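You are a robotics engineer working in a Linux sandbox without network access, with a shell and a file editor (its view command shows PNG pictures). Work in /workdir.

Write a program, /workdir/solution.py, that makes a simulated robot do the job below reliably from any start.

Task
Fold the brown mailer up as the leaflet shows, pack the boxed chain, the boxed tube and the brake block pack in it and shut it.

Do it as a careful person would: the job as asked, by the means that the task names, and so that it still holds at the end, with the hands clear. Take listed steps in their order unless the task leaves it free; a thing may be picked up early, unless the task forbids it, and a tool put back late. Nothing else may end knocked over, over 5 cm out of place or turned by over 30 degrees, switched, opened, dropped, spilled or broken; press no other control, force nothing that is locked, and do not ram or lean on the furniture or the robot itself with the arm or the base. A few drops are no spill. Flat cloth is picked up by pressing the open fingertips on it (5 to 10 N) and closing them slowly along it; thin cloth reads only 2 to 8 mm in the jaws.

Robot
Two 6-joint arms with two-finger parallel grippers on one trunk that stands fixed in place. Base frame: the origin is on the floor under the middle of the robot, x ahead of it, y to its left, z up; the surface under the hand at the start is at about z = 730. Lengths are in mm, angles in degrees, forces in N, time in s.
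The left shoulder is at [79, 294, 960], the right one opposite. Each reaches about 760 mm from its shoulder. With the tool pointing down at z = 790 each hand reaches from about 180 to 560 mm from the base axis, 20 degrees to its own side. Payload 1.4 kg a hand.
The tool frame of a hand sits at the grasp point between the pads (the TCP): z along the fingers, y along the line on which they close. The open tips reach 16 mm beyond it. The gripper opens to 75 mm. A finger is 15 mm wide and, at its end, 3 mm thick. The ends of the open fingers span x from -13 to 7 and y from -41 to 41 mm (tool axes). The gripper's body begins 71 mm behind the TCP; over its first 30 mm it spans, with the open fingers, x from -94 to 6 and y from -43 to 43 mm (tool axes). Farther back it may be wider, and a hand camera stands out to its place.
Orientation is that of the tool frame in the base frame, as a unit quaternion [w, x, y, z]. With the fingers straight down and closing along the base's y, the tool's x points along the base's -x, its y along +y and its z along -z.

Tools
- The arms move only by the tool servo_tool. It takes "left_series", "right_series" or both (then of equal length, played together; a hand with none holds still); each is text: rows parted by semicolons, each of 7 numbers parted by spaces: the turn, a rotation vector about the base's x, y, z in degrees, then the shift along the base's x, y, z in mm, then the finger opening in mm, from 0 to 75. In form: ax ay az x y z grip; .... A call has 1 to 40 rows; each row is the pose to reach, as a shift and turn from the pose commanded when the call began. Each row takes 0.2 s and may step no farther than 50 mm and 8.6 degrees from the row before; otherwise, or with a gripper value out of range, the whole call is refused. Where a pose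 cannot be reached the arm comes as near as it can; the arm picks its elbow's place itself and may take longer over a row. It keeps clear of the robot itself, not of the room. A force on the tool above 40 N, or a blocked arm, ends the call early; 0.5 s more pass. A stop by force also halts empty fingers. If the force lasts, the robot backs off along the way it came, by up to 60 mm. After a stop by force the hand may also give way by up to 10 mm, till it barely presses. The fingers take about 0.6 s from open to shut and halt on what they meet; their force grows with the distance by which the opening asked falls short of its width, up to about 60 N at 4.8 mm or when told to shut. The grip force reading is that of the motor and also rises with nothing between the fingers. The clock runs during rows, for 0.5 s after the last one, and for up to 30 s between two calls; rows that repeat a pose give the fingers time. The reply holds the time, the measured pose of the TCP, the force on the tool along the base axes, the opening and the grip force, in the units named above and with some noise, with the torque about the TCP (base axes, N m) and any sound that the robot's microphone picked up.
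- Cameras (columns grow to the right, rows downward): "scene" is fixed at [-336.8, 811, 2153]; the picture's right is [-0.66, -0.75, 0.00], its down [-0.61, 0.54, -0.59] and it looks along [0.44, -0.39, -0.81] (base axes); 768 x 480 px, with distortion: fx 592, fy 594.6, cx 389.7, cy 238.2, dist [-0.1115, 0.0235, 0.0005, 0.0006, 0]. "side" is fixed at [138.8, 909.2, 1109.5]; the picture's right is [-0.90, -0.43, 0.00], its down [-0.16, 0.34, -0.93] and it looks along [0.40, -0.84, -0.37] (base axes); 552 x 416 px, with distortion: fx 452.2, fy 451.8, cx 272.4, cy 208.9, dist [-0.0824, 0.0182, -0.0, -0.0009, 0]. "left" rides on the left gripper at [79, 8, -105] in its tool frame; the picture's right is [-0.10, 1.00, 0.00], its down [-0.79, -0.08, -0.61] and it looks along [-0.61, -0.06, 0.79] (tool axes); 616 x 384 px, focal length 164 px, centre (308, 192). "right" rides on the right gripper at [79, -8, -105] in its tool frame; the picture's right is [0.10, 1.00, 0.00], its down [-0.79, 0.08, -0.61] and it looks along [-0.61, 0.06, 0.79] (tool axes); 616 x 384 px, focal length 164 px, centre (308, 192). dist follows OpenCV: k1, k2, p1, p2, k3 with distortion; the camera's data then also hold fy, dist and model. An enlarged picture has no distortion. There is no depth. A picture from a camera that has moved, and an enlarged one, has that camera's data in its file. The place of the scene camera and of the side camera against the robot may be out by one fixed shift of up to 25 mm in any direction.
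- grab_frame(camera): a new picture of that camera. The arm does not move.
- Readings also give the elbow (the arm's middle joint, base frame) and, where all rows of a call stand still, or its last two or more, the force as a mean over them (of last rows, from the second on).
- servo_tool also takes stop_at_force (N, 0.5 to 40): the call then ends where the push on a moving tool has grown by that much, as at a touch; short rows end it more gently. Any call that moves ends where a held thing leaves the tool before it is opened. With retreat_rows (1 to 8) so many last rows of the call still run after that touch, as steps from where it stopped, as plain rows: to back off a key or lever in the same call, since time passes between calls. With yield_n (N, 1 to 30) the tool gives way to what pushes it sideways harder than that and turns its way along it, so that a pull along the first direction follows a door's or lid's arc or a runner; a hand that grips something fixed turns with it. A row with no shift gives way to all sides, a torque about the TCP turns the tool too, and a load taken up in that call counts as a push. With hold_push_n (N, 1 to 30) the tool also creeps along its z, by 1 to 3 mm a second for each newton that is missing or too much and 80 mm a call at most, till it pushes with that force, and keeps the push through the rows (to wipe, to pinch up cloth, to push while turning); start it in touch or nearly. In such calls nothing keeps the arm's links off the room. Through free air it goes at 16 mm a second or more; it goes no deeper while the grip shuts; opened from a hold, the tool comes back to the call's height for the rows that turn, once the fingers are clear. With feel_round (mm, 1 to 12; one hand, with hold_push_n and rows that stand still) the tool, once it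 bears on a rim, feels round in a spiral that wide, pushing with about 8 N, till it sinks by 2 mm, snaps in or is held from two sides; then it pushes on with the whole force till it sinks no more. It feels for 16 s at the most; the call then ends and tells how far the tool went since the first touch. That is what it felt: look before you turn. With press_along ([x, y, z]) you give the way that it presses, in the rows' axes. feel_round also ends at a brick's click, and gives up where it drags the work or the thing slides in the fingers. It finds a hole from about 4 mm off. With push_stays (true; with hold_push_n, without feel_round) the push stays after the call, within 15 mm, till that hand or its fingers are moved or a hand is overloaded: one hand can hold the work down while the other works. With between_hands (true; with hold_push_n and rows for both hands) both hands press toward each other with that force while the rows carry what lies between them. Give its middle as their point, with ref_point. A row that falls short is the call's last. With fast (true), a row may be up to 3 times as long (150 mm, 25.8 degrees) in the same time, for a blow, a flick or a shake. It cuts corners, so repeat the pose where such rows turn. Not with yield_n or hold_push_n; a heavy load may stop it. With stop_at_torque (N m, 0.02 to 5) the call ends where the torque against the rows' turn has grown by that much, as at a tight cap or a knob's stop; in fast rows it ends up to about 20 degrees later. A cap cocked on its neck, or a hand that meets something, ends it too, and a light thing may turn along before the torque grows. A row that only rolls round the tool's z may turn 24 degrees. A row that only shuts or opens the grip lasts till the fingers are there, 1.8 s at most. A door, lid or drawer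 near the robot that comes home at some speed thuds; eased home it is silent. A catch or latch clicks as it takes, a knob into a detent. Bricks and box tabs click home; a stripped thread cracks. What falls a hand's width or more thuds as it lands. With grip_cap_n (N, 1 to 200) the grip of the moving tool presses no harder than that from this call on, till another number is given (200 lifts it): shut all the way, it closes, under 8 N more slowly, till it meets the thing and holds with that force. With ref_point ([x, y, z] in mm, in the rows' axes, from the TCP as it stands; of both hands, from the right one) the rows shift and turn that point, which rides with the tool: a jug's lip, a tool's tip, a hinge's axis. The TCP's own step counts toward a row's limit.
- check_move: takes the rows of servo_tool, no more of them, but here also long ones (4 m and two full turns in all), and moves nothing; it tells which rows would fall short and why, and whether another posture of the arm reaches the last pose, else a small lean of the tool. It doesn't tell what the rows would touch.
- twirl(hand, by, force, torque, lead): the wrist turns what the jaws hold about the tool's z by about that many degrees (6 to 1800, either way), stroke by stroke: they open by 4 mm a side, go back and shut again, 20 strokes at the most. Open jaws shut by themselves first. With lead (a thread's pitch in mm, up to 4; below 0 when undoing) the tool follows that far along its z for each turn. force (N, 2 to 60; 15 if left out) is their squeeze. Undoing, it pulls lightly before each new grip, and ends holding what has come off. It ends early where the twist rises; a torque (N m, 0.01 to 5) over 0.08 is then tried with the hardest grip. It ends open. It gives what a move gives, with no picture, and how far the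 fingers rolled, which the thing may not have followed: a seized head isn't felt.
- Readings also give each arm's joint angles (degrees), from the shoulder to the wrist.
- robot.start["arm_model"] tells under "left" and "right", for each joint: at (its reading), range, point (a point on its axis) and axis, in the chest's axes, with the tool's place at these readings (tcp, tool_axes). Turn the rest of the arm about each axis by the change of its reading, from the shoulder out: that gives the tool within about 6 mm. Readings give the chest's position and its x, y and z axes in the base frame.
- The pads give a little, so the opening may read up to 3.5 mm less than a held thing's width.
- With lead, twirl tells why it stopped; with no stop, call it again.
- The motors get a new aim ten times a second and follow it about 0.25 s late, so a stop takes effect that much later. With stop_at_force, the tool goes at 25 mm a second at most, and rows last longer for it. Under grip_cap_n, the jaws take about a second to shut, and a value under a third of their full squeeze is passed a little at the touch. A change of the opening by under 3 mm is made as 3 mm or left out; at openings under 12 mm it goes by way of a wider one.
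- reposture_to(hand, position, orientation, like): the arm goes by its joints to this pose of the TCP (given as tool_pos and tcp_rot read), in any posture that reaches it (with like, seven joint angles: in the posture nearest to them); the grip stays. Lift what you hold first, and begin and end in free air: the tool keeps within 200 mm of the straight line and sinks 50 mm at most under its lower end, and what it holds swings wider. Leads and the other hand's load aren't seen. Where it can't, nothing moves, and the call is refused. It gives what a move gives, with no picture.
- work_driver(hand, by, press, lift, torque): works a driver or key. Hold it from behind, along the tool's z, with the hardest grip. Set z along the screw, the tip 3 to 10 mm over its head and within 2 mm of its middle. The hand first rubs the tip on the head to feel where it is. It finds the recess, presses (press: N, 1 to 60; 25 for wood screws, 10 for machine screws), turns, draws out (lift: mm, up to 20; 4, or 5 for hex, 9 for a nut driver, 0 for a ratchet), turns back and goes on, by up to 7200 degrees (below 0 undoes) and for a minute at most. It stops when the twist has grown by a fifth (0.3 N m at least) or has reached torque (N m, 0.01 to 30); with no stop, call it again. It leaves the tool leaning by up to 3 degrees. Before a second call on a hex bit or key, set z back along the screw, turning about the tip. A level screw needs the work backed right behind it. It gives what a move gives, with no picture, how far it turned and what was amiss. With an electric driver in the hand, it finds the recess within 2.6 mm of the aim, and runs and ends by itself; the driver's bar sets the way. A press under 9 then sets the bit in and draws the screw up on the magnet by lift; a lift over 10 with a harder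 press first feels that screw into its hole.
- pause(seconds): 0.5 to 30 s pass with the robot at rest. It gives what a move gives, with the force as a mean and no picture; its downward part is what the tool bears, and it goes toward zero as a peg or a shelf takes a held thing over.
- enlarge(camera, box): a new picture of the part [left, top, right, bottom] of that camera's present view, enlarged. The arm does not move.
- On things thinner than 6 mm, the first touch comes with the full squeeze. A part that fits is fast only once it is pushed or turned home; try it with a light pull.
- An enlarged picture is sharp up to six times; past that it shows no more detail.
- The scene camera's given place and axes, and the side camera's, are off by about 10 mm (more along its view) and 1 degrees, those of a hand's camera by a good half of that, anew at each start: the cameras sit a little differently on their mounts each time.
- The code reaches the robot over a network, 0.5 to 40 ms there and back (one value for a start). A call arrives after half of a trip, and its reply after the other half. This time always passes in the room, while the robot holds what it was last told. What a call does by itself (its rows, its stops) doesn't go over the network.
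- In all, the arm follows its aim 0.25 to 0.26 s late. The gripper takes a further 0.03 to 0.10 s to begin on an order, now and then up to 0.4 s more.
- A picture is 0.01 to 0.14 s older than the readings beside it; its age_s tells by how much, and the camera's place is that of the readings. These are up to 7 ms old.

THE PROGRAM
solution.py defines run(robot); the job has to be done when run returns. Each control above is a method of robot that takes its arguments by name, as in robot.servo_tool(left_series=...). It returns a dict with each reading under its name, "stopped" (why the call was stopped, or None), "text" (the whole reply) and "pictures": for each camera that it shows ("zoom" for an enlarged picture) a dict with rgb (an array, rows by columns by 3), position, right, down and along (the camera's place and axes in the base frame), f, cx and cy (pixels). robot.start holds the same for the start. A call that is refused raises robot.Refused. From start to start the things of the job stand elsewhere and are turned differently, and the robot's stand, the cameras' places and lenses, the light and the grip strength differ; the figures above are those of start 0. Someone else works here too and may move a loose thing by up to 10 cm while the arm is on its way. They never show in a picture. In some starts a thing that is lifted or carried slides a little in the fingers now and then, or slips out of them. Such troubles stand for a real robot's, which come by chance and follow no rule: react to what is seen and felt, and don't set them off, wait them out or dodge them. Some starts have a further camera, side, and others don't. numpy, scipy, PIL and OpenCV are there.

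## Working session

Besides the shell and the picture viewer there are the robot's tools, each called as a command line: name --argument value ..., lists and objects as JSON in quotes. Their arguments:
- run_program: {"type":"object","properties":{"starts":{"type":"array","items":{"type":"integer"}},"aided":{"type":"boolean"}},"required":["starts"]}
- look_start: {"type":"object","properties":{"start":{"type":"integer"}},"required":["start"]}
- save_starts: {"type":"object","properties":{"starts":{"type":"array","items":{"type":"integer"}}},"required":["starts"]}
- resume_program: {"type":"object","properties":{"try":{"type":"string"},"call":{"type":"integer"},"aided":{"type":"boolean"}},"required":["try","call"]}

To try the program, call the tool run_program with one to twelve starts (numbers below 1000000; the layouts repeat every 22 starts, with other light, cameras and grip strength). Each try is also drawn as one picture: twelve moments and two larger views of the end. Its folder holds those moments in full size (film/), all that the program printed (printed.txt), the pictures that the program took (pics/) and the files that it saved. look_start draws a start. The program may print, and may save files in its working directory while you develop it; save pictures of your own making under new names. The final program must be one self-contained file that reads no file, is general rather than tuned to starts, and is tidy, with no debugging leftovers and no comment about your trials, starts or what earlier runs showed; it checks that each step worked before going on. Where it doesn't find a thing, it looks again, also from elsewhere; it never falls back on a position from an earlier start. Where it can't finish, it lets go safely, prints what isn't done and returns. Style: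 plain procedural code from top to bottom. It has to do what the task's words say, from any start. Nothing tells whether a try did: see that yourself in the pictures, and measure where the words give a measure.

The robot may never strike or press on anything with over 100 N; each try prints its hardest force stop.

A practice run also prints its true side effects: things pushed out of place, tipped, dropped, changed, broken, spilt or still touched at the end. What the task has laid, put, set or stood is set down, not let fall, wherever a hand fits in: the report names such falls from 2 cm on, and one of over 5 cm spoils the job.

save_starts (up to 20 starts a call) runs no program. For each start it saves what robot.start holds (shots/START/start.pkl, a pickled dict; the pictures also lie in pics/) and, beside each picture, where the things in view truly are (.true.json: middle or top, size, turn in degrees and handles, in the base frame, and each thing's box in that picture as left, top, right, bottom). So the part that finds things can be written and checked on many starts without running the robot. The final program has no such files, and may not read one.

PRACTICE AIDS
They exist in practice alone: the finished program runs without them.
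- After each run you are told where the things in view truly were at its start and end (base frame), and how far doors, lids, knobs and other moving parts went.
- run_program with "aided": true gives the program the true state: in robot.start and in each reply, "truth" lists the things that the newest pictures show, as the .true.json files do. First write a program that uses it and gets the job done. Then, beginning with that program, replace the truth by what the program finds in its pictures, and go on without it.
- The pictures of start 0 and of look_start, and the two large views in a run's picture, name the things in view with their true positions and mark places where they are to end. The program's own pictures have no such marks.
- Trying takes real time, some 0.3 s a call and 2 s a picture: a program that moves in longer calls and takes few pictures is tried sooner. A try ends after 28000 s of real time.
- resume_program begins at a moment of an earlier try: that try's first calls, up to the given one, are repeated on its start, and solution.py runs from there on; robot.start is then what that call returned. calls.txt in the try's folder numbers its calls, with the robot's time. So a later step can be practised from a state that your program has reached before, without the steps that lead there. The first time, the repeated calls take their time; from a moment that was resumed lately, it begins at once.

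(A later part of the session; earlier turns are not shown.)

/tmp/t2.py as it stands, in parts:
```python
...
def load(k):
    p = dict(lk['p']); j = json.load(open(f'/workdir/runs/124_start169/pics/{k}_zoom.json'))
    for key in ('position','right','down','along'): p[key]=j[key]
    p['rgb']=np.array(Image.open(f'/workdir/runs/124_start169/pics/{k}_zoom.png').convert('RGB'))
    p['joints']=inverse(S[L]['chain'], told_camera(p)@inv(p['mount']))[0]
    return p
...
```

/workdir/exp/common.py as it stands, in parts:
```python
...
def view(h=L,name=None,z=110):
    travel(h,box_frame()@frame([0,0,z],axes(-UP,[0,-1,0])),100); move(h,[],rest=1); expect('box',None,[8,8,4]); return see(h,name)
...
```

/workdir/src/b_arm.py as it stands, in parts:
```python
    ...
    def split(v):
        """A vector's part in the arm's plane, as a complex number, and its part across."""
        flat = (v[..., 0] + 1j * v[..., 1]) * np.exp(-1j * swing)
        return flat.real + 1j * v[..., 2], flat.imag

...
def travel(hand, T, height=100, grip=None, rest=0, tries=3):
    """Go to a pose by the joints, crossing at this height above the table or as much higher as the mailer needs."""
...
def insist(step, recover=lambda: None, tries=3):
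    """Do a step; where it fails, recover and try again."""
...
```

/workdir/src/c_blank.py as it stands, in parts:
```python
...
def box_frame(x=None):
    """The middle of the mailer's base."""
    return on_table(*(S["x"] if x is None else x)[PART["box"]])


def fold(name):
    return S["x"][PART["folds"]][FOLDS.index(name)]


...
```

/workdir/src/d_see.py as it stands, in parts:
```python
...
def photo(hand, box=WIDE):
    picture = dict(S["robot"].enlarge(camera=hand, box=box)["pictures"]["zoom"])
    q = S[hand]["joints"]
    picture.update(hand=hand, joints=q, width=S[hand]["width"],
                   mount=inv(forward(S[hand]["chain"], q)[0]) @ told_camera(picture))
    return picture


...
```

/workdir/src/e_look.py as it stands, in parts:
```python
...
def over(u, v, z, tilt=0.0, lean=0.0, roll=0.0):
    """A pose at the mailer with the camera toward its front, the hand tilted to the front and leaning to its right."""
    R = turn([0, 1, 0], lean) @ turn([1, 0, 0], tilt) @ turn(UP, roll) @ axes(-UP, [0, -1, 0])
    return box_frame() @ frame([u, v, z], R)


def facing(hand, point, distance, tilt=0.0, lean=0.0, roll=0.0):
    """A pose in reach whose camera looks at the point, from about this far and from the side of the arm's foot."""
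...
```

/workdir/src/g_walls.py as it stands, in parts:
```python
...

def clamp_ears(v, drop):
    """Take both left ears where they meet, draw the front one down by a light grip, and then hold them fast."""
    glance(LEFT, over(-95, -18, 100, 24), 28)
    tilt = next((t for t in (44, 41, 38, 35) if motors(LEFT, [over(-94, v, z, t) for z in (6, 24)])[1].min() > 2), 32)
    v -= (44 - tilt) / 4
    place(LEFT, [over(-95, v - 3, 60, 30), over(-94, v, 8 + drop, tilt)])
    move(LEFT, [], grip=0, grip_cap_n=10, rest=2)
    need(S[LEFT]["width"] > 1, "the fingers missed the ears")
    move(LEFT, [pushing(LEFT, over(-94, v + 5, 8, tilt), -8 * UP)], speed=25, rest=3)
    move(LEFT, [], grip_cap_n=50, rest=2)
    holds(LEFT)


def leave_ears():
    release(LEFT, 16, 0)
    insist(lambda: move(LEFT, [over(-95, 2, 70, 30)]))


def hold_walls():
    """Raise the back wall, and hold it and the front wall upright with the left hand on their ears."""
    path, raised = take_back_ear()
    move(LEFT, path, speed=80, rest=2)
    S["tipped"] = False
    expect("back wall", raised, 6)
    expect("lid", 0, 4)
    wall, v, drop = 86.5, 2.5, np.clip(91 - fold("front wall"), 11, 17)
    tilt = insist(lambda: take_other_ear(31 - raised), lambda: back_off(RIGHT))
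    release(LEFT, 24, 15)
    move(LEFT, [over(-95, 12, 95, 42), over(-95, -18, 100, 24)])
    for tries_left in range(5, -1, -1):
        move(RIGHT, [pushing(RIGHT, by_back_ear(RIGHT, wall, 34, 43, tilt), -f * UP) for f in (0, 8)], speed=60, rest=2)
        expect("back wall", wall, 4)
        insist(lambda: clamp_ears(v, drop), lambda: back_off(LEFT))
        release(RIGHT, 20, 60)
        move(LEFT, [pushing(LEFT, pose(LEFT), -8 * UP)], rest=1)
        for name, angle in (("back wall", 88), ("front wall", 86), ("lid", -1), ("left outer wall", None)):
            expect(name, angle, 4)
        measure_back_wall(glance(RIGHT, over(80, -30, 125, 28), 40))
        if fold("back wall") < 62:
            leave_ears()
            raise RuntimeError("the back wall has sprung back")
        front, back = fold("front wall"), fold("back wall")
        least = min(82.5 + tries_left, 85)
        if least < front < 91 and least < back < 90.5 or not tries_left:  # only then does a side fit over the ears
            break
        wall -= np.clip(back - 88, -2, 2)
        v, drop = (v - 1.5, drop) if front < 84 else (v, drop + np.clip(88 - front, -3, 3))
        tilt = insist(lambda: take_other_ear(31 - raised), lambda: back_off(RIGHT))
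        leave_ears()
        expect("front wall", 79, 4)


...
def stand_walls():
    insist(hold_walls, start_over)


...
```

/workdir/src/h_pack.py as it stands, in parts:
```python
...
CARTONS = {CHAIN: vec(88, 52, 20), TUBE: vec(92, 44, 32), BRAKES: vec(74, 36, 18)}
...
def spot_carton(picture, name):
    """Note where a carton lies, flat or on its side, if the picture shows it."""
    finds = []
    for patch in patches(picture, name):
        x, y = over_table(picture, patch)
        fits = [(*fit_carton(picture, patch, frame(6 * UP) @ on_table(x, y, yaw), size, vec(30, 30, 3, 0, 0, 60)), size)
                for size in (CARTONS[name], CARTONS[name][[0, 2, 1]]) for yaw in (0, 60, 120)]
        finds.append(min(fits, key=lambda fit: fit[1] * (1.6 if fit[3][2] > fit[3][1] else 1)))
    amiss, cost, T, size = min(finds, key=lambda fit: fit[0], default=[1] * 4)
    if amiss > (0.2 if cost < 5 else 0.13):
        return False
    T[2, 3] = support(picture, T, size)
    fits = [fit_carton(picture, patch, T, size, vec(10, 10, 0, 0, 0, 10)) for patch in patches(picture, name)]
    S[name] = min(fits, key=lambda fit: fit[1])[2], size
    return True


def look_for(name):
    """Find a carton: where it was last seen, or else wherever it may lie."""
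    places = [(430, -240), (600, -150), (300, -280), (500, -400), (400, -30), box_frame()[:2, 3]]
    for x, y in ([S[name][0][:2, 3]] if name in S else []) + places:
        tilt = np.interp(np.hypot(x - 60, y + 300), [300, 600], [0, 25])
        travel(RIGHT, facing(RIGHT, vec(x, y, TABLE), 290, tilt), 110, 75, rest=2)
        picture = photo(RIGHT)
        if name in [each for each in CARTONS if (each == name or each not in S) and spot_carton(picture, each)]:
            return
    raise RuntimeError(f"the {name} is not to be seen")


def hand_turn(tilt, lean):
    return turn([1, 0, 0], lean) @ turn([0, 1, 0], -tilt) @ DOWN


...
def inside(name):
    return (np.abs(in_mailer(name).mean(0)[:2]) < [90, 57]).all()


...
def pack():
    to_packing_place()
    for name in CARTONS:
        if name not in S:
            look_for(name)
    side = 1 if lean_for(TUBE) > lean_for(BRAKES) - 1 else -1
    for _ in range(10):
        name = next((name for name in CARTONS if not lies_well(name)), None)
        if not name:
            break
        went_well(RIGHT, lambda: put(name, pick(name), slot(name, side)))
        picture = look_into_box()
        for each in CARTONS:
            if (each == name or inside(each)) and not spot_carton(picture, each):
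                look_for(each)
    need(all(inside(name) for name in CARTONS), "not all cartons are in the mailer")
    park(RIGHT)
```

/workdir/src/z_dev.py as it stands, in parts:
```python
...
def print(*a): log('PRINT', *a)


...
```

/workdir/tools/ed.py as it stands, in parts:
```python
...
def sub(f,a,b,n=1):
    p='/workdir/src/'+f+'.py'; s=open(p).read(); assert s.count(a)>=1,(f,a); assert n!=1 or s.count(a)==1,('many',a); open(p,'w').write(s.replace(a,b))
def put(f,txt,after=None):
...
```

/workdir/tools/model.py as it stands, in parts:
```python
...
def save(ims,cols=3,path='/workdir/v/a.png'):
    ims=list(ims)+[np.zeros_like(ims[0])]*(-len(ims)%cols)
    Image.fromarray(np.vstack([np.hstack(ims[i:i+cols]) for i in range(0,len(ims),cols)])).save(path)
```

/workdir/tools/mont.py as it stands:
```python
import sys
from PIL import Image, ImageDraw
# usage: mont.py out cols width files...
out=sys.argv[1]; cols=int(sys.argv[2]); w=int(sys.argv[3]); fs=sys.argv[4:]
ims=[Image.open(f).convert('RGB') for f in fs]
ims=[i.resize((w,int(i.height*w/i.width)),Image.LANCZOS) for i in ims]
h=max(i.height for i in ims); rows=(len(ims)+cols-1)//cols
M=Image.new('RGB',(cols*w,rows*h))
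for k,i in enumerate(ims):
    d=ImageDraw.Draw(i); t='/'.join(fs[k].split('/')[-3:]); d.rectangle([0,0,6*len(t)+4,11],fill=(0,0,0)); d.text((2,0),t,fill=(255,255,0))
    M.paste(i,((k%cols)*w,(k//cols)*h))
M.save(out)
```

resume_program --try "124_start169" --call 283 --aided true

```text
start 169: the program ran to its end; ended at 624 s after 6 calls; force stops 0; side effects: spares mailer is still touched; spares mailer right front ear is still touched; spares mailer left front ear is still touched; spares mailer right back ear is still touched; spares mailer left back ear is still touched; picture: runs/126_start169/film.png
truly, at the start (base frame, mm): brown mailer middle [417.0, 172.0, 731.0], turned -120.0 degrees; boxed chain middle [375.0, -252.0, 749.0], turned -27.0 degrees; brown mailer inside top [420.0, 170.0, 733.0], turned -120.0 degrees; boxed tube middle [414.0, -180.0, 755.0], turned -30.0 degrees; brake block pack middle [338.0, -319.0, 748.0], turned -28.0 degrees; brown mailer right front ear middle [280.0, 112.0, 731.0], turned to -0.0 degrees (shut 90.0, open 0.0); brown mailer right wall top middle [335.0, 31.0, 731.0], turned to 0.0 degrees (shut 90.0, open 0.0); brown mailer right inner wall middle [318.0, 3.0, 731.0], turned to 0.0 degrees (shut 90.0, open 0.0); brown mailer right outer wall middle [352.0, 61.0, 731.0], turned to -0.0 degrees (shut 90.0, open 0.0); brown mailer front wall middle [339.0, 217.0, 731.0], turned to 0.0 degrees (shut 90.0, open 0.0); brown mailer right back ear middle [432.0, 23.0, 731.0], turned to 0.0 degrees (shut 90.0, open 0.0); bicycle spares board middle [376.0, -250.0, 734.0], turned -28.0 degrees; brown mailer back wall middle [494.0, 128.0, 731.0], turned to -0.0 degrees (shut 90.0, open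 0.0); brown mailer right lid wing middle [516.0, -12.0, 731.0], turned to 0.0 degrees (shut 90.0, open 0.0); brown mailer left front ear middle [401.0, 321.0, 731.0], turned to -0.0 degrees (shut 90.0, open 0.0); brown mailer left outer wall middle [481.0, 284.0, 731.0], turned to -0.0 degrees (shut 90.0, open 0.0)
truly, at the end (base frame, mm): brown mailer middle [424.0, 146.0, 731.0], turned -59.0 degrees; boxed chain middle [375.0, -252.0, 749.0], turned -27.0 degrees; boxed tube middle [414.0, -180.0, 755.0], turned -30.0 degrees; brake block pack middle [338.0, -319.0, 748.0], turned -28.0 degrees; brown mailer left front ear middle [345.0, 207.0, 764.0], turned to 94.4 degrees (shut 90.0, open 0.0); brown mailer right back ear middle [504.0, 83.0, 763.0], turned to 88.6 degrees (shut 90.0, open 0.0); brown mailer left outer wall middle [360.0, 253.0, 747.0], turned to 30.1 degrees (shut 90.0, open 0.0); brown mailer right outer wall middle [488.0, 39.0, 747.0], turned to 29.9 degrees (shut 90.0, open 0.0); brown mailer right front ear middle [441.0, 46.0, 764.0], turned to 89.7 degrees (shut 90.0, open 0.0); brown mailer left back ear middle [407.0, 244.0, 763.0], turned to 94.0 degrees (shut 90.0, open 0.0); brown mailer right wall top middle [503.0, 14.0, 764.0], turned to 0.9 degrees (shut 90.0, open 0.0); brown mailer left wall top middle [345.0, 279.0, 764.0], turned to 0.8 degrees (shut 90.0, open 0.0); brown mailer right inner wall middle [518.0, -10.0, 781.0], turned to 1.0 degrees (shut 90.0, open 0.0); brown mailer left inner wall middle [330.0, 303.0, 782.0], turned to 0.9 degrees (shut 90.0, open 0.0); brown mailer right lid wing middle [540.0, 88.0, 850.0], turned to 1.3 degrees (shut 90.0, open 0.0); brown mailer front wall middle [370.0, 114.0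, 762.0], turned to 82.9 degrees (shut 90.0, open 0.0)
truly, parts that move: brown mailer right front ear turns from 90 (shut) to 0 (open) degrees: -0 at the start, -0.2 to 152.8 on the way, 89.7 at the end; brown mailer right wall top turns from 90 (shut) to 0 (open) degrees: 0 at the start, 0 to 1.9 on the way, 0.9 at the end; brown mailer right inner wall turns from 90 (shut) to 0 (open) degrees: 0 at the start, 0 to 1.7 on the way, 1 at the end; brown mailer right outer wall turns from 90 (shut) to 0 (open) degrees: -0 at the start, -0 to 61.4 on the way, 29.9 at the end; brown mailer front wall turns from 90 (shut) to 0 (open) degrees: 0 at the start, 0 to 127.3 on the way, 82.9 at the end; brown mailer right back ear turns from 90 (shut) to 0 (open) degrees: 0 at the start, 0 to 155.9 on the way, 88.6 at the end; brown mailer back wall turns from 90 (shut) to 0 (open) degrees: -0 at the start, -0.1 to 67.9 on the way, 67.9 at the end; brown mailer right lid wing turns from 90 (shut) to 0 (open) degrees: 0 at the start, 0 to 1.4 on the way, 1.3 at the end
left_tool_pos [370.2, 226.8, 740.3]
left_force [-3.9, -5.7, 14.7]
left_width 2.2
left_grasp_force 51.3
right_tool_pos [472.3, 75.7, 784.3]
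right_force [0.5, 0.0, 5.4]
right_width 2.0
right_grasp_force 51.4
{'left front ear': (94.4, [345.0, 207.0, 764.0]), 'right back ear': (88.6, [504.0, 83.0, 763.0]), 'left outer wall': (30.1, [360.0, 253.0, 747.0]), 'right outer wall': (29.9, [488.0, 39.0, 747.0]), 'right front ear': (89.7, [441.0, 46.0, 764.0]), 'left back ear': (94.0, [407.0, 244.0, 763.0]), 'front wall': (82.9, [370.0, 114.0, 762.0])} {'name': 'brown mailer', 'centre': [424.0, 146.0, 731.0], 'size': [196.0, 118.0, 3.0], 'yaw': -59.0, 'tilt': 0, 'foot_top_z': [730.0, 733.0]}
```

```bash
cd /workdir && ls runs/126_start169 runs/126_start169/pics | tail -22; d=runs/126_start169; python3 - <<'E'
from PIL import Image
import glob
d='/workdir/runs/126_start169'
l=Image.open(sorted(glob.glob(d+'/pics/*_left.png'))[-1]).crop((248,130,368,215)).resize((600,425),Image.BICUBIC); l.save('/tmp/l.png')
r=Image.open(sorted(glob.glob(d+'/pics/*_right.png'))[-1]); r.crop((380,100,616,267)).resize((600,425),Image.BICUBIC).save('/tmp/r.png')
E
python3 tools/mont.py v/a.png 2 700 $d/z_side.png $d/z_scene.png /tmp/l.png /tmp/r.png
```

```text
calls.txt
film
film.png
pics
printed.txt
solution.py
z_scene.png
z_side.png

runs/126_start169/pics:
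329_side.json
329_side.png
330_zoom.json
330_zoom.png
331_scene.json
331_scene.png
332_zoom.json
332_zoom.png
333_left.json
333_left.png
334_right.json
334_right.png
```

View /workdir/v/a.png

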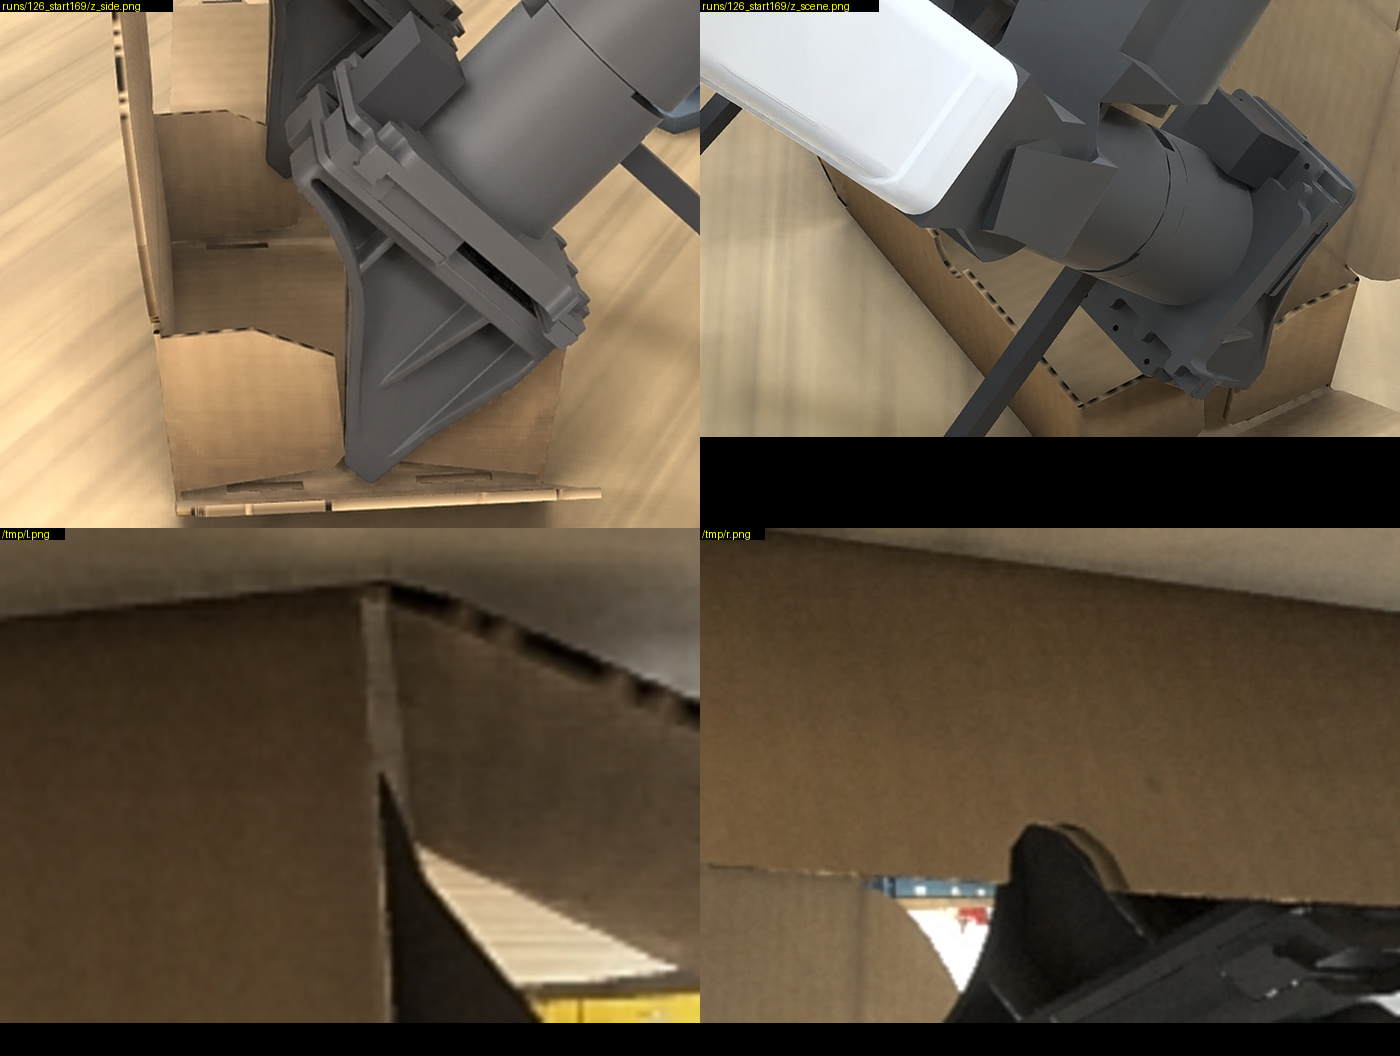

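```bash
cd /workdir && python3 - <<'E'
import glob,re
for f in sorted(glob.glob('runs/*/trace.txt')):
    n=int(f.split('/')[1][:3])
    if n<70: continue
    L=open(f).read().splitlines(); out=[]; fw=bw=None; est={}
    for i,l in enumerate(L):
        if ' fit ' in l:
            for k,v in re.findall(r' (FW|BW)=(-?\d+)',l): est[k]=v
            if 'glance l' in l and 'clamp_ears>glance' in L[i-1]: out.append(f"(pre {est.get('FW')},{est.get('BW')})")
            if 'glance r' in l and 'hold_walls>glance' in L[i-1]: out.append(f"F{est.get('FW')} B{est.get('BW')}")
        if 'sprung' in l: out.append('SPRUNG')
    if out: print(f.split('/')[1], ' '.join(out))
E
```

```text
090_start1 (pre 77,86)
090_start25 (pre 77,85)
090_start28 (pre 79,86) (pre 80,85) (pre 81,88)
090_start30 (pre 79,86)
090_start31 (pre 79,86)
090_start36 (pre 79,86)
090_start39 (pre 79,87)
090_start40 (pre 79,87)
090_start41 (pre 79,87) (pre 80,87)
091_start20 (pre 78,86) (pre 76,83) (pre 77,81) (pre 76,80)
091_start45 (pre 75,86) (pre 74,84)
091_start47 (pre 80,85)
091_start49 (pre 77,83) (pre 73,89) (pre 73,85)
091_start50 (pre 80,85)
091_start51 (pre 80,80) (pre 76,88) (pre 75,86) (pre 75,84)
091_start52 (pre 75,85) (pre 75,87) (pre 75,84) (pre 73,83) (pre 73,83)
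091_start56 (pre 77,86) (pre 75,85)
091_start61 (pre 80,86)
091_start62 (pre 78,87)
091_start63 (pre 79,86)
095_start23 (pre 79,86) (pre 78,86) (pre 78,85)
095_start43 (pre 76,86)
095_start44 (pre 80,86)
095_start46 (pre 80,86)
095_start48 (pre 80,87)
095_start53 (pre 80,85)
095_start54 (pre 75,86) (pre 76,86)
095_start55 (pre 75,86) (pre 75,86) (pre 75,85)
095_start57 (pre 80,86)
095_start58 (pre 80,86)
095_start59 (pre 76,86)
095_start60 (pre 80,86)
097_start78 (pre 76,86) (pre 76,84)
097_start85 (pre 79,87)
097_start86 (pre 80,87)
099_start86 (pre 79,87) (pre 79,87) F91 B87
100_start72 (pre 80,87) F82 B87 (pre 80,86) F90 B82 (pre 79,86) F89 B89
100_start88 (pre 78,86) F88 B86
100_start89 (pre 79,86) F88 B89
100_start90 (pre 78,87) F88 B88
100_start91 (pre 78,85) F87 B85
100_start92 (pre 78,86) F89 B88
100_start93 (pre 77,84) F87 B84 (pre 76,89) F88 B91 (pre 76,86) F85 B88
100_start94 (pre 78,86) F90 B90
100_start95 (pre 80,86) F83 B89 (pre 79,85) F81 B89 (pre 79,83) F89 B85
100_start96 (pre 75,87) F85 B89
100_start97 (pre 80,86) F88 B88
100_start98 (pre 76,85) F82 B88 (pre 76,86) F87 B91 (pre 77,84) F87 B88
101_start72 (pre 80,86) F85 B86
102_start72 (pre 80,81) F88 B89 SPRUNG
103_start72 (pre 80,81) F88 B88 SPRUNG (pre 80,86) F90 B86
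105_start101 (pre 80,86) F90 B86
105_start110 (pre 78,86) F89 B89
111_start110 (pre 79,85) F81 B88 (pre 79,88) F89 B88
112_start111 (pre 77,86) F88 B88
112_start112 (pre 80,87) F89 B88
112_start113 (pre 80,87) F86 B89
112_start114 (pre 80,87) F81 B87 (pre 79,87) F88 B87
112_start115 (pre 77,87) F85 B88 (pre 76,86) F90 B90
112_start116 (pre 80,86) F86 B89
112_start117 (pre 78,87) F86 B90
112_start118 (pre 80,86) F88 B88
112_start119 (pre 80,85) F86 B85
112_start120 (pre 76,85) F79 B85 (pre 76,88) F86 B91 (pre 76,86) F88 B90
112_start123 (pre 80,86) F89 B86
112_start132 (pre 80,87) F88 B88
114_start140 (pre 80,86) F90 B89
121_start154 (pre 78,86) F90 B88
122_start154 (pre 79,86) F84 B86 (pre 79,86) F89 B90
123_start154 (pre 79,76) F91 B89 SPRUNG (pre 77,85) F89 B88
125_start169 (pre 77,86) F88 B90
125_start173 (pre 81,86) F89 B88
```

```bash
cd /workdir && cat src/f_crease.py src/j_run.py
```

```text
# ---------------------------------------------------------------- creasing the blank with the left hand
KEPT = 0.6  # the share of a fold that the card keeps when it has been held for some seconds


def crease_frame(name, s):
    """On a crease, s from the blank's middle line: y leads out along the flat flap, z out of its parent."""
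    parent, point, way, _ = PANELS[name]
    along = np.cross(way, UP)
    return panel_frames()[parent] @ frame(point + s * np.abs(along), np.column_stack([along, way, UP]))


def flap_length(name):
    _, point, way, outline = PANELS[name]
    return ((outline - point[:2]) @ way[:2]).max()


def across(C, flip, y, z, lean, shift=0.0):
    """Jaws across a crease, leaning outward; their middle lies shift outward of the point y, z."""
    return C @ frame([0, y, z], turn([1, 0, 0], -lean)) @ frame([0, shift, 0], axes(-UP, [flip, 0, 0]))


def faces(C, flip, angle, reach, tilt=0.0):
    """Holding a flap by its faces, at this reach from its crease."""
    return across(C, flip, reach * cos(angle), reach * sin(angle), 90 - angle) @ frame(0, turn([0, 1, 0], tilt))


def under_edge(C, flip, lean):
    """The way on which a leaning hand gets its outer finger under the edge of a flap and brings that upright."""
    way_in = [across(C, flip, 60 + k * sin(lean), 3 + k * cos(lean), lean, -18) for k in (45, 0)]
    return way_in + [faces(C, flip, 98, 40)]


def stance(name, poses):
    """A place on a crease, over the table, and a side for the camera, from which the hand best reaches the poses."""
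    creases = [crease_frame(name, s) for s in ((45, -45, 72, -72, 26, -26) if name == "front wall" else (84,))]
    creases = [C for C in creases if C[0, 3] > S["edge"] + 10] or [max(creases, key=lambda C: C[0, 3])]
    return roomiest(LEFT, [(C, flip) for C in creases for flip in (1, -1)], lambda choice: poses(*choice), 10)


def widest_lean(name, most):
    """How far the hand can lean out to get under a flap."""
    for lean in range(most, 0, -2):
        if motors(LEFT, under_edge(*stance(name, lambda *at: under_edge(*at, lean)), lean))[1].min() > 4:
            return lean
    return 0


def shut_on_card(hand):
    move(hand, [], grip=0, grip_cap_n=200, rest=1)
    need(1 < S[hand]["width"] < 12, "the fingers missed the card")
    holds(hand)


def take(hand, T, opening=30, back=45):
    travel(hand, drawn_back(hand, T, back), 110, opening)
    place(hand, [T])
    shut_on_card(hand)


def release(hand, opening=30, back=45):
    """Take the push off, let go and draw the hand back."""
    holds_nothing(hand)
    insist(lambda: move(hand, [pose(hand)], rest=1))
    insist(lambda: move(hand, [], grip=opening, grip_cap_n=200, rest=1))
    clear = drawn_back(hand, aim(hand), back)
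    insist(lambda: move(hand, [clear]))


def press_inner(T, flip, width, force):
    return pushing(LEFT, T, -force * UP, [0, flip * width / 2, 0])


def pinch(name, force, attempt):
    """Lift a flat flap: one finger presses beside its crease, and the other rolls its edge up."""
    def poses(C, flip, leans):
        return [press_inner(across(C, flip, -10, 1, lean, 35), flip, 70, push) for lean in leans for push in (0, force)]

    C, flip = stance(name, lambda *at: poses(*at, (4, -10, -20, -30, -40)))
    angle, length = fold(name), flap_length(name)
    level, span = ((3, 70), (2.2, 69), (3.6, 71.5), (1.5, 70), (2.7, 72))[attempt]
    inside = min(span - length * cos(angle) - 12 * sin(angle), 14)
    leans = [a for a in np.linspace(0, -32, 9) if a > -10 or (motors(LEFT, poses(C, flip, [a]))[1] > [9, 0]).all()]

    def press(leans, rise, **options):
        """Roll the hand about its inner fingertip; tells how much higher to aim for the force to be right."""
        width = S[LEFT]["width"]
        poses = [press_inner(across(C, flip, -inside, rise, lean, width / 2), flip, width, force) for lean in leans]
        move(LEFT, poses, speed=65, **options)
        return rise + np.clip((S[LEFT]["force"][2] - force - 2) / 5, -1.5, 2.5)

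    T = across(C, flip, -inside, 1, level, 37.5)
    travel(LEFT, frame((25 + length * sin(angle)) * UP + 6 * C[:3, 1]) @ T, 100, 75)
    place(LEFT, [frame(7 * UP + 6 * C[:3, 1]) @ T, frame(5 * UP) @ T])
    move(LEFT, [frame(-4 * UP) @ T], speed=40, rest=1)
    rise = press([level], 1 + np.clip((S[LEFT]["force"][2] - 16) / 6, 0, 5), rest=1)
    move(LEFT, [], rest=2, grip=length * cos(angle) - 8, grip_cap_n=11)
    if S[LEFT]["width"] > length * cos(angle) - 2.5:
        for part in np.array_split(leans, 3):
            rise = press(part, rise)
        wait(6)
    T = frame(6 * UP) @ pose(LEFT) @ frame([0, flip * (S[LEFT]["width"] - 77) / 2, 0])
    move(LEFT, [T, across(C, flip, -12, 40, -10, 37.5)], grip=75, grip_cap_n=200)
    expect(name, KEPT * (angle + 32), 8)


def grab(name, C, flip, lean):
    """Get the outer finger under a raised flap and take it by its faces; tells how far from the crease."""
    angle, length = fold(name), flap_length(name)
    edge = length * vec(cos(angle), sin(angle)) + 2.5 * vec(sin(angle), -cos(angle))
    up = vec(sin(lean), cos(lean))
    depth = min(22, (apply(C, [0, *edge])[2] - TABLE - 3.5) / cos(lean))
    under = edge - depth * up
    opening = max(abs(depth * cos(lean + angle) / sin(lean + angle)) + 12, 22)
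    far, near, there = (across(C, flip, *(under + [out, 0] + back * up), lean, -opening / 2)
                        for out, back in ((7, 42), (7, 3), (1, 1)))
    travel(LEFT, far, 100, opening)
    place(LEFT, [near, there], speed=100)
    move(LEFT, [], grip=0, grip_cap_n=14, rest=1)
    held, start = across(C, flip, *((length - depth) * up), lean), aim(LEFT)
    for k, squeeze in ((0.5, 14), (0.9, 25), (1, 55)):
        move(LEFT, [between(start, held, k)], speed=30, grip_cap_n=squeeze)
    shut_on_card(LEFT)
    return length - depth


def bend(name, lean, top, seconds=8):
    """Take a flap by its faces and hold it folded over."""
    C, flip = stance(name, lambda *at: under_edge(*at, lean) + [faces(*at, a, 40) for a in range(100, top, 4)])
    while top > 80 and motors(LEFT, faces(C, flip, top, 40))[1] < 3:
        top -= 2
    reach = grab(name, C, flip, lean)
    move(LEFT, [faces(C, flip, a, reach) for a in np.linspace(90 - lean, top, 10)], rest=1)
    wait(seconds)
    move(LEFT, [faces(C, flip, a, reach) for a in np.linspace(top, KEPT * top + 3, 6)], rest=1)
    release(LEFT)
    expect(name, KEPT * top, 8)


def overfold(name, angle, lean=22):
    """Squeeze a raised flap over toward a finger that holds its parent down."""
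    inside = flap_length(name) - 7
    C, flip = stance(name, lambda *at: [across(*at, -inside, 1, -a, 37.5) for a in (3, lean)])

    def jaws(k, width):
        return across(C, flip, -inside, 1.0, -3 - (lean - 3) * k, width / 2)

    def pressed(k, width):
        return press_inner(jaws(k, width), flip, width, 15), width

    out = frame(12 * C[:3, 1])
    travel(LEFT, frame(70 * UP) @ out @ jaws(0, 75), 100, 75)
    place(LEFT, [frame(8 * UP) @ out @ jaws(0, 75), frame(4 * UP) @ jaws(0, 75)], speed=100)
    last = (inside * sin(angle) + HALF_CARD * (1 + cos(angle))) / sin(angle - lean)
    squeeze = [pressed(1, w) for w in np.linspace(75, last, 12)]
    play(LEFT, [(frame(-z * UP) @ jaws(0, 75), 75) for z in (0, 1.5, 3)] + [pressed(0, 75)] * 2
         + [pressed(k, 75) for k in np.linspace(0, 1, 9)] + squeeze[:1] + squeeze + squeeze[-1:])
    wait(12)
    away = ((0, 0, 1), (0, 4, 1), (5, 12, 0.8), (10, 35, 0.6), (10, 70, 0.4))
    play(LEFT, squeeze[::-2] + squeeze[:1] + [(frame(z * UP + y * C[:3, 1]) @ jaws(k, 75), 75) for y, z, k in away])
    expect(name, KEPT * (angle - 4), 8)


def ear_grip(name, angle, flip):
    """Holding an ear of the raised front wall from its top edge."""
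    C = crease_frame(name, -100)
    return C @ frame(0, turn([1, 0, 0], angle)) @ frame([0, 38, 0], axes([-np.sign(C[2, 0]), 0, 0], [0, flip, 0]))


def turn_ear(name, top):
    angles = np.linspace(fold(name), top, 14)
    flip = roomiest(LEFT, (1, -1), lambda f: [ear_grip(name, a, f) for a in angles])
    take(LEFT, ear_grip(name, angles[0], flip))
    move(LEFT, [ear_grip(name, a, flip) for a in angles], rest=1)
    wait(12)
    move(LEFT, [ear_grip(name, a, flip) for a in np.linspace(top, KEPT * top + 3, 6)], rest=1)
    release(LEFT)
    expect(name, KEPT * (top - 6), 8)


def footprint():
    """Points along the edges of the mailer's panels."""
    return line_points(S["x"], LINE_ENDS).reshape(-1, 3)


def by_front_wall(angle, tilt, s, flip):
    """The way to the front wall, and the hold on it that sets it at this angle."""
    C = crease_frame("front wall", s)
    held = faces(C, flip, angle, 38, tilt)
    first = frame(faces(C, flip, fold("front wall"), 50)[:3, 3] - faces(C, flip, angle, 50)[:3, 3]) @ held
    return [first @ frame([0, 0, -45]), first, held]


def carry(goal, lift, opening):
    """Take the mailer by its front wall to a place (x, y, turn), keeping it off the things on the table."""
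    middle = frame([0, 60, 0])
    here, there = box_frame() @ middle, on_table(*goal) @ middle
    points = footprint()

    def route(detour):
        """The mailer's shifts on a way that bows toward the robot, and the hand's poses as far as it reaches them."""
        def poses(choice):
            *approach, held = by_front_wall(*choice)
            return approach + [shift @ held for shift in shifts]

        shifts = [frame([-detour * min(2 * sin(180 * k), 1), 0, 0]) @ between(here, there, k) @ inv(here)
                  for k in np.linspace(0, 1, 13)]
        choices = product((fold("front wall"), 90), (0, -20, 20), (30, -30), (1, -1))
        return shifts, in_reach(LEFT, poses(roomiest(LEFT, choices, poses)))

    def space(shifts, beyond):
        swept = np.vstack([apply(shift, points) for shift in shifts[1:-1]])
        return free_space(np.vstack([swept[swept[:, 0] > beyond], here[:3, 3]]))

    def worth(shifts, path):
        return min(len(path), 9), min(space(shifts, 630), 20)

    way, path = max((route(detour) for detour in (0, 25, 50, 62, 75, 100)), key=lambda each: worth(*each))
    lift = 55 if lift and space(way, 0) < 10 else lift
    need(len(path) > 3, "the front wall is out of reach")
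    take(LEFT, path[1], opening)
    move(LEFT, [frame(lift * UP) @ T for T in path[2:]], speed=90)
    place(LEFT, path[-1:], speed=90)
    expect_moved(way[len(path) - 3], [8, 8, 3])
    release(LEFT, opening)


def tip_over(side, angle):
    """Tip the blank by its front wall, so that the table bends the flaps on that side."""
    s = -1 if side == LEFT else 1
    pivot = box_frame() @ frame([s * 98.3, 0, HALF_CARD])

    def poses(flip):
        *approach, held = by_front_wall(88, -20 * s * flip, 0, flip)
        return approach + [pivot @ frame(0, turn([0, s, 0], a)) @ inv(pivot) @ held for a in np.linspace(0, angle, 12)]

    _, first, *path = poses(roomiest(LEFT, (1, -1), poses))
    path = in_reach(LEFT, [first] + path)
    take(LEFT, first)
    move(LEFT, path, rest=1)
    wait(8)
    move(LEFT, path[::-1], rest=1)
    release(LEFT)
    for part, share in ((" outer wall", 0.52), (" back ear", 0.4)):
        expect(side + part, max(fold(side + part), share * angle), 8)
    for name in (side + " wall top", side + " inner wall", side + " lid wing", "back wall", "lid"):
        expect(name, None, 4)


def lies_at(goal, slack):
    """Whether the mailer lies within this slack of a place (mm, and half as many degrees)."""
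    miss = S["x"][PART["box"]] - goal
    return np.hypot(*miss[:2]) < slack and abs((miss[2] + 180) % 360 - 180) < slack / 2


def ease(place, poses):
    """With the mailer at a place, the least room for the hands in their poses at it, and for itself on the table."""
    shift, points = on_table(*place) @ inv(box_frame()), footprint()
    rooms = [motors(hand, shift @ np.array(poses[hand]))[1].min() for hand in poses]
    return min(*rooms, free_space(apply(shift, points[points[:, 2] < TABLE + 48])), place[0] - S["edge"] - 45)


def best_place(near, poses):
    """The place round about here that leaves the most room, also if the mailer ends up a little off it."""
    steps = np.arange(-4, 5)
    places = near + np.array(list(product(steps, steps, steps))) * [8, 10, 3]
    room = np.reshape([ease(place, poses) for place in places], (9, 9, 9))
    return places[np.argmax(minimum_filter(room, 3, mode="constant", cval=-99) + 2 * room)]


def bring_to(goal, slack, tries=3):
    """Carry the mailer to a place unless it lies there; once it is a box, it slides."""
    boxed = fold("back wall") > 45
    for _ in range(tries):
        if lies_at(goal, slack):
            return
        went_well(LEFT, lambda: carry(goal, *((0, 18) if boxed else (8, 30))))
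        expect("front wall", None, 3)
        look(LEFT, FROM_FRONT if boxed else FROM_ABOVE)


def make_room(near, poses):
    """Bring the mailer to where the hands have room for their poses at it, unless they have that where it lies."""
    for slack in (8, 6, 4):
        best = best_place(near, poses())
        if ease(S["x"][PART["box"]], poses()) >= min(ease(best, poses()) - 5, 7):
            return
        bring_to(best, slack, 1)
    bring_to(best, 40, 2)
    need(lies_at(best, 60), "the mailer does not come between the hands")


def push_out(way):
    """Slide the flat blank away from the robot, with the fingertips on its base."""
    T = frame(apply(box_frame(), [0, 35, 3]), turn([0, 1, 0], -8) @ DOWN)
    travel(LEFT, frame(30 * UP) @ T, 100, 40)
    place(LEFT, [frame(3 * UP) @ T])
    slide = [pushing(LEFT, frame([x, 0, 0]) @ T, vec(push, 0, -14)) for x, push in ((0, 0), (0, 6), (way, 6))]
    move(LEFT, slide, speed=50, rest=2)
    move(LEFT, [frame(z * UP) @ pose(LEFT) for z in (0, 40)])
    expect_moved(frame([0.7 * way, 0, 0]), [15, 8, 3])


def work_fold(name, least, step, home=None, tries=4, views=FROM_ABOVE):
    """Repeat a step, with the mailer at home and a look after each, till a fold rests at this angle or more."""
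    slack = 20
    for attempt in range(tries):
        before = fold(name)
        if before >= least:
            break
        if home is not None:
            bring_to(home, slack, 2)
        slack = 24 if went_well(LEFT, lambda: step(attempt)) else 8
        look(LEFT, views, {name: (max(before - 30, -1), 112)})
    return fold(name) >= least


def raise_flap(name, force, most, attempt):
    """Pinch a flap up till a finger fits under its edge, and from then on bend it."""
    lean = widest_lean(name, most)
    if fold(name) < min(52 - lean + attempt, 36):
        pinch(name, force, attempt % 5)
    else:
        bend(name, lean, 117)


def raise_back_ear(name, attempt):
    if fold(name) < 58:
        raise_flap(name, 16, 30, attempt)
    else:
        overfold(name, 157 if fold(name) < 76 else 162)


def creasing_place():
    places = [vec(max(S["edge"] + 48, x), 300, -90) for x in (360, 355, 350, 345)]
    return max(places, key=lambda place: min(ease(place, {}), 10))


def crease_front():
    look(LEFT)
    for _ in range(4):
        if widest_lean("front wall", 38) < 20 and box_frame()[0, 3] < 385 and free_space(footprint() + [30, 0, 0]) > 5:
            went_well(LEFT, lambda: push_out(30))
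            look(LEFT)
    wall = "front wall"
    need(work_fold(wall, 45, lambda attempt: raise_flap(wall, 25, 38, attempt), None, 12, AT_FRONT_EDGE + FROM_ABOVE),
         "the front wall does not come up")
    home = creasing_place()
    work_fold(wall, 75, lambda attempt: bend(wall, 10, 135, 16), home, 3)
    need(fold(wall) > 66, "the front wall does not stay up")
    for side in HANDS:
        ear = side + " front ear"
        work_fold(ear, 83, lambda attempt: turn_ear(ear, min(155 + 4 * attempt, 163)), home)
        need(fold(ear) > 72, f"the {ear} springs back")


def crease_sides():
    home = creasing_place()
    for side in HANDS:
        need(work_fold(side + " outer wall", 18, lambda attempt: tip_over(side, 65), home),
             f"the {side} side does not come up")
    for side in HANDS:
        ear = side + " back ear"
        work_fold(ear, 83, lambda attempt: raise_back_ear(ear, attempt), home - [0, 0, 3 * SIGN[side]], 8)
        need(fold(ear) > 72, f"the {ear} springs back")
# ---------------------------------------------------------------- the job
STEPS = (("find the blank", survey),
         ("crease the front wall and its ears", crease_front),
         ("crease the sides and the back ears", crease_sides),
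         ("bring the blank between the hands", to_work_place),
         ("stand the front and back walls up", stand_walls),
         ("lock the sides", join_walls),
         ("pack the cartons", pack),
         ("fold the lid's flaps", crease_lid),
         ("shut the lid", shut_lid))


def run(robot):
    begin(robot)
    for i, (_, step) in enumerate(STEPS):
        try:
            step()
        except (RuntimeError, ValueError, robot.Refused) as trouble:
            print(f"Stopped: {trouble}. Not done: {'; '.join(what for what, _ in STEPS[i:])}.")
            for hand in HANDS:
                back_off(hand)
            break
    for hand in HANDS:
        with contextlib.suppress(RuntimeError):
            park(hand)
```

```bash
cd /workdir && python3 - <<'E'
import pickle, numpy as np
c=pickle.load(open('runs/125_start169/calls.pkl','rb'))
def loc(p,m,yaw):
    a=np.radians(yaw); d=np.array(p)-m
    return np.round([d[0]*np.cos(a)+d[1]*np.sin(a), -d[0]*np.sin(a)+d[1]*np.cos(a), d[2]],1)
T={}
for i in range(272,282):
    r=c[i][2]
    for t in r.get('truth',[]): T[t['name']]=t
    if 'left_tool_pos' in r and 'brown mailer' in T:
        m=T['brown mailer']; print(i+1,r['left_tool_pos'],m['centre'],m['yaw'],loc(r['left_tool_pos'],m['centre'],m['yaw']),loc(r['right_tool_pos'],m['centre'],m['yaw']), [(k[13:],t['centre'],t.get('now')) for k,t in T.items() if 'left' in k and 'ear' in k])
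print(loc([370.2,226.8,740.3],[424,146,731],-59),loc([472.3,75.7,784.3],[424,146,731],-59))
E
```

```text
273 [351.9, 219.5, 842.1] [418.0, 145.0, 731.0] -59.0 [-97.9 -18.3 111.1] [87.6 26.8 69.4] [('left front ear', [333.0, 205.0, 766.0], 88.0), ('left back ear', [407.0, 248.0, 768.0], 90.6)]
274 [349.1, 219.0, 841.5] [424.0, 148.0, 732.0] -61.0 [-98.4 -31.1 109.5] [86.4  5.6 54.4] [('left front ear', [341.0, 212.0, 767.0], 88.0), ('left back ear', [407.0, 247.0, 762.0], 90.6)]
275 [349.5, 219.1, 842.3] [424.0, 148.0, 732.0] -61.0 [-98.3 -30.7 110.3] [86.4  5.6 54.4] [('left front ear', [341.0, 212.0, 766.0], 88.0), ('left back ear', [407.0, 247.0, 762.0], 90.6)]
277 [368.8, 232.5, 756.0] [424.0, 148.0, 732.0] -61.0 [-100.7   -7.3   24. ] [86.5  5.5 54.4] [('left front ear', [341.0, 212.0, 766.0], 88.0), ('left back ear', [407.0, 247.0, 762.0], 90.6)]
278 [371.0, 232.8, 754.7] [424.0, 148.0, 732.0] -61.0 [-99.9  -5.2  22.7] [86.5  5.5 54.4] [('left front ear', [341.0, 212.0, 766.0], 88.0), ('left back ear', [407.0, 247.0, 762.0], 90.6)]
279 [373.4, 232.0, 755.8] [424.0, 148.0, 732.0] -61.0 [-98.   -3.5  23.8] [86.5  5.5 54.4] [('left front ear', [342.0, 211.0, 766.0], 90.7), ('left back ear', [407.0, 247.0, 762.0], 90.7)]
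280 [374.4, 235.0, 740.4] [424.0, 148.0, 731.0] -61.0 [-100.1   -1.2    9.4] [86.8  3.7 53.8] [('left front ear', [348.0, 215.0, 762.0], 90.3), ('left back ear', [407.0, 247.0, 761.0], 90.2)]
281 [374.6, 234.8, 740.2] [423.0, 148.0, 731.0] -61.0 [-99.4  -0.3   9.2] [87.3  4.4 53.7] [('left front ear', [348.0, 215.0, 762.0], 90.5), ('left back ear', [407.0, 247.0, 761.0], 90.4)]
282 [374.7, 234.8, 740.1] [423.0, 148.0, 731.0] -61.0 [-99.3  -0.2   9.1] [87.9  6.3 56. ] [('left front ear', [348.0, 215.0, 762.0], 90.6), ('left back ear', [407.0, 247.0, 761.0], 90.5)]
[-97.   -4.5   9.3] [85.1  5.2 53.3]
```

```bash
cd /workdir && cat tools/ed.py | head -30; cat > /tmp/e2.py <<'E'
def sub(f,a,b):
    p='/workdir/src/'+f; s=open(p).read(); assert s.count(a)==1,(f,a,s.count(a)); open(p,'w').write(s.replace(a,b))
f='g_walls.py'
sub(f,'def clamp_ears(v, drop):','def clamp_ears(v, slide, drop):')
sub(f,'over(-94, v + 5, 8, tilt)','over(-94, v + slide, 8, tilt)')
sub(f,'''    wall, v, drop = 86.5, 2.5, np.clip(91 - fold("front wall"), 11, 17)
''','''    more = min(S["ear slips"], 2)  # once the back ear has got away, the fingers reach farther onto it
    wall, v, slide, drop = 86.5 + more, 2.5 + 1.5 * more, 5 + 2 * more, np.clip(91 - fold("front wall"), 11, 17)
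''')
sub(f,'clamp_ears(v, drop), lambda','clamp_ears(v, slide, drop), lambda')
sub(f,'''            leave_ears()
            raise RuntimeError("the back wall has sprung back")''','''            S["ear slips"] += 1
            leave_ears()
            raise RuntimeError("the back wall has sprung back")''')
sub(f,'''        v, drop = (v - 1.5, drop) if front < 84 else (v, drop + np.clip(88 - front, -3, 3))
''','''        if front < 84:
            v, slide = v - 1.5, slide + (more > 0)
        else:
            drop += np.clip(88 - front, -3, 3)
''')
sub(f,'''    insist(hold_walls, start_over)
''','''    S["ear slips"] = 0
    insist(hold_walls, start_over, 5)
''')
f='h_pack.py'
sub(f,'''    amiss, cost, T, size = min(finds, key=lambda fit: fit[0], default=[1] * 4)
    if amiss > (0.2 if cost < 5 else 0.13):
        return False
''','''    finds = [(amiss + (np.linalg.norm((T - S[name][0])[:2, 3]) / 4000 if name in S else 0), T, size)
             for amiss, cost, T, size in finds if amiss < (0.2 if cost < 5 else 0.13)]
    if not finds:
        return False
    _, T, size = min(finds, key=lambda find: find[0])
''')
s=open('/workdir/src/'+f).read(); a=s[s.index('def look_for(name):'):s.index('def hand_turn')]
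sub(f,a,'''def sighted(name, place):
    """Look at a place on the table; tells whether a carton shows anywhere in that view."""
    tilt = np.interp(np.linalg.norm(place - vec(60, -300)), [300, 600], [0, 25])
    travel(RIGHT, facing(RIGHT, vec(*place, TABLE), 290, tilt), 110, 75, rest=2)
    return spot_carton(photo(RIGHT), name)


def confirmed(name, looked_at):
    """Whether another view shows a carton at the same place; a thing of its colour on the floor seems to shift."""
    found = S[name][0][:2, 3]
    places = [found + [0, y if found[1] < -240 else -y] for y in (0, 50, 100)]
    return any(sighted(name, place) and np.linalg.norm(S[name][0][:2, 3] - found) < 22
               for place in places if np.linalg.norm(place - looked_at) > 45)


def look_for(name):
    """Find a carton: where it was last seen, beside the others, or else wherever it may lie."""
    near = [name] + [each for each in CARTONS if each != name and each in S and not inside(each)]
    places = [(430, -240), (600, -150), (300, -280), (500, -400), (400, -30), (280, -120), box_frame()[:2, 3]]
    for place in [S[each][0][:2, 3] for each in near if each in S] + places:
        if sighted(name, place) and (inside(name) or confirmed(name, place)):
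            return
        S.pop(name, None)
    raise RuntimeError(f"the {name} is not to be seen")


''')
sub(f,'''        if name not in S:
            look_for(name)
''','''        look_for(name)
''')
E
python3 /tmp/e2.py; grep -n "inside(\|lies_well\|S\[name\]\|in_mailer(" src/i_lid.py; sed -n '/^def pack/,$p' src/h_pack.py | tail -22; cat exp/inj2.py
```

```text
import re
def sub(f,a,b,n=1):
    p='/workdir/src/'+f+'.py'; s=open(p).read(); assert s.count(a)>=1,(f,a); assert n!=1 or s.count(a)==1,('many',a); open(p,'w').write(s.replace(a,b))
def put(f,txt,after=None):
    """replace (or add) top-level functions"""
    p='/workdir/src/'+f+'.py'; s=open(p).read().rstrip('\n')+'\n\n\n'
    for body in re.split(r'\n\n\n(?=def )',txt.strip('\n')):
        name=re.match(r'def (\w+)',body)[1]; m=re.search(rf'^def {name}\(.*?\n\n\n',s,re.S|re.M)
        if m: s=s[:m.start()]+body+'\n\n\n'+s[m.end():]
        elif after: m=re.search(rf'^def {after}\(.*?\n\n\n',s,re.S|re.M); s=s[:m.end()]+body+'\n\n\n'+s[m.end():]
        else: s+=body+'\n\n\n'
        after=name
    open(p,'w').write(s.rstrip('\n')+'\n')
def drop(f,*names):
    p='/workdir/src/'+f+'.py'; s=open(p).read().rstrip('\n')+'\n\n\n'
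    for name in names:
        s,n=re.subn(rf'^def {name}\(.*?\n\n\n','',s,count=1,flags=re.S|re.M); assert n,name
    open(p,'w').write(s.rstrip('\n')+'\n')
def lies_well(name):
    """Whether a carton lies in the mailer, clear of where the lid's flaps come down."""
    points = in_mailer(name)
    return np.abs(points[:, 0]).max() < 82 and -51 < points[:, 1].min() < 20


def pack():
    to_packing_place()
    for name in CARTONS:
        look_for(name)
    side = 1 if lean_for(TUBE) > lean_for(BRAKES) - 1 else -1
    for _ in range(10):
        name = next((name for name in CARTONS if not lies_well(name)), None)
        if not name:
            break
        went_well(RIGHT, lambda: put(name, pick(name), slot(name, side)))
        picture = look_into_box()
        for each in CARTONS:
            if (each == name or inside(each)) and not spot_carton(picture, each):
                look_for(each)
    need(all(inside(name) for name in CARTONS), "not all cartons are in the mailer")
    park(RIGHT)
INJ = dict(a=1)
def inj_clamp(v, drop, inner=clamp_ears):
    if INJ['a']:
        INJ['a'] = 0; v -= 7; log('injected miss')
    return inner(v, drop)
clamp_ears = inj_clamp
```

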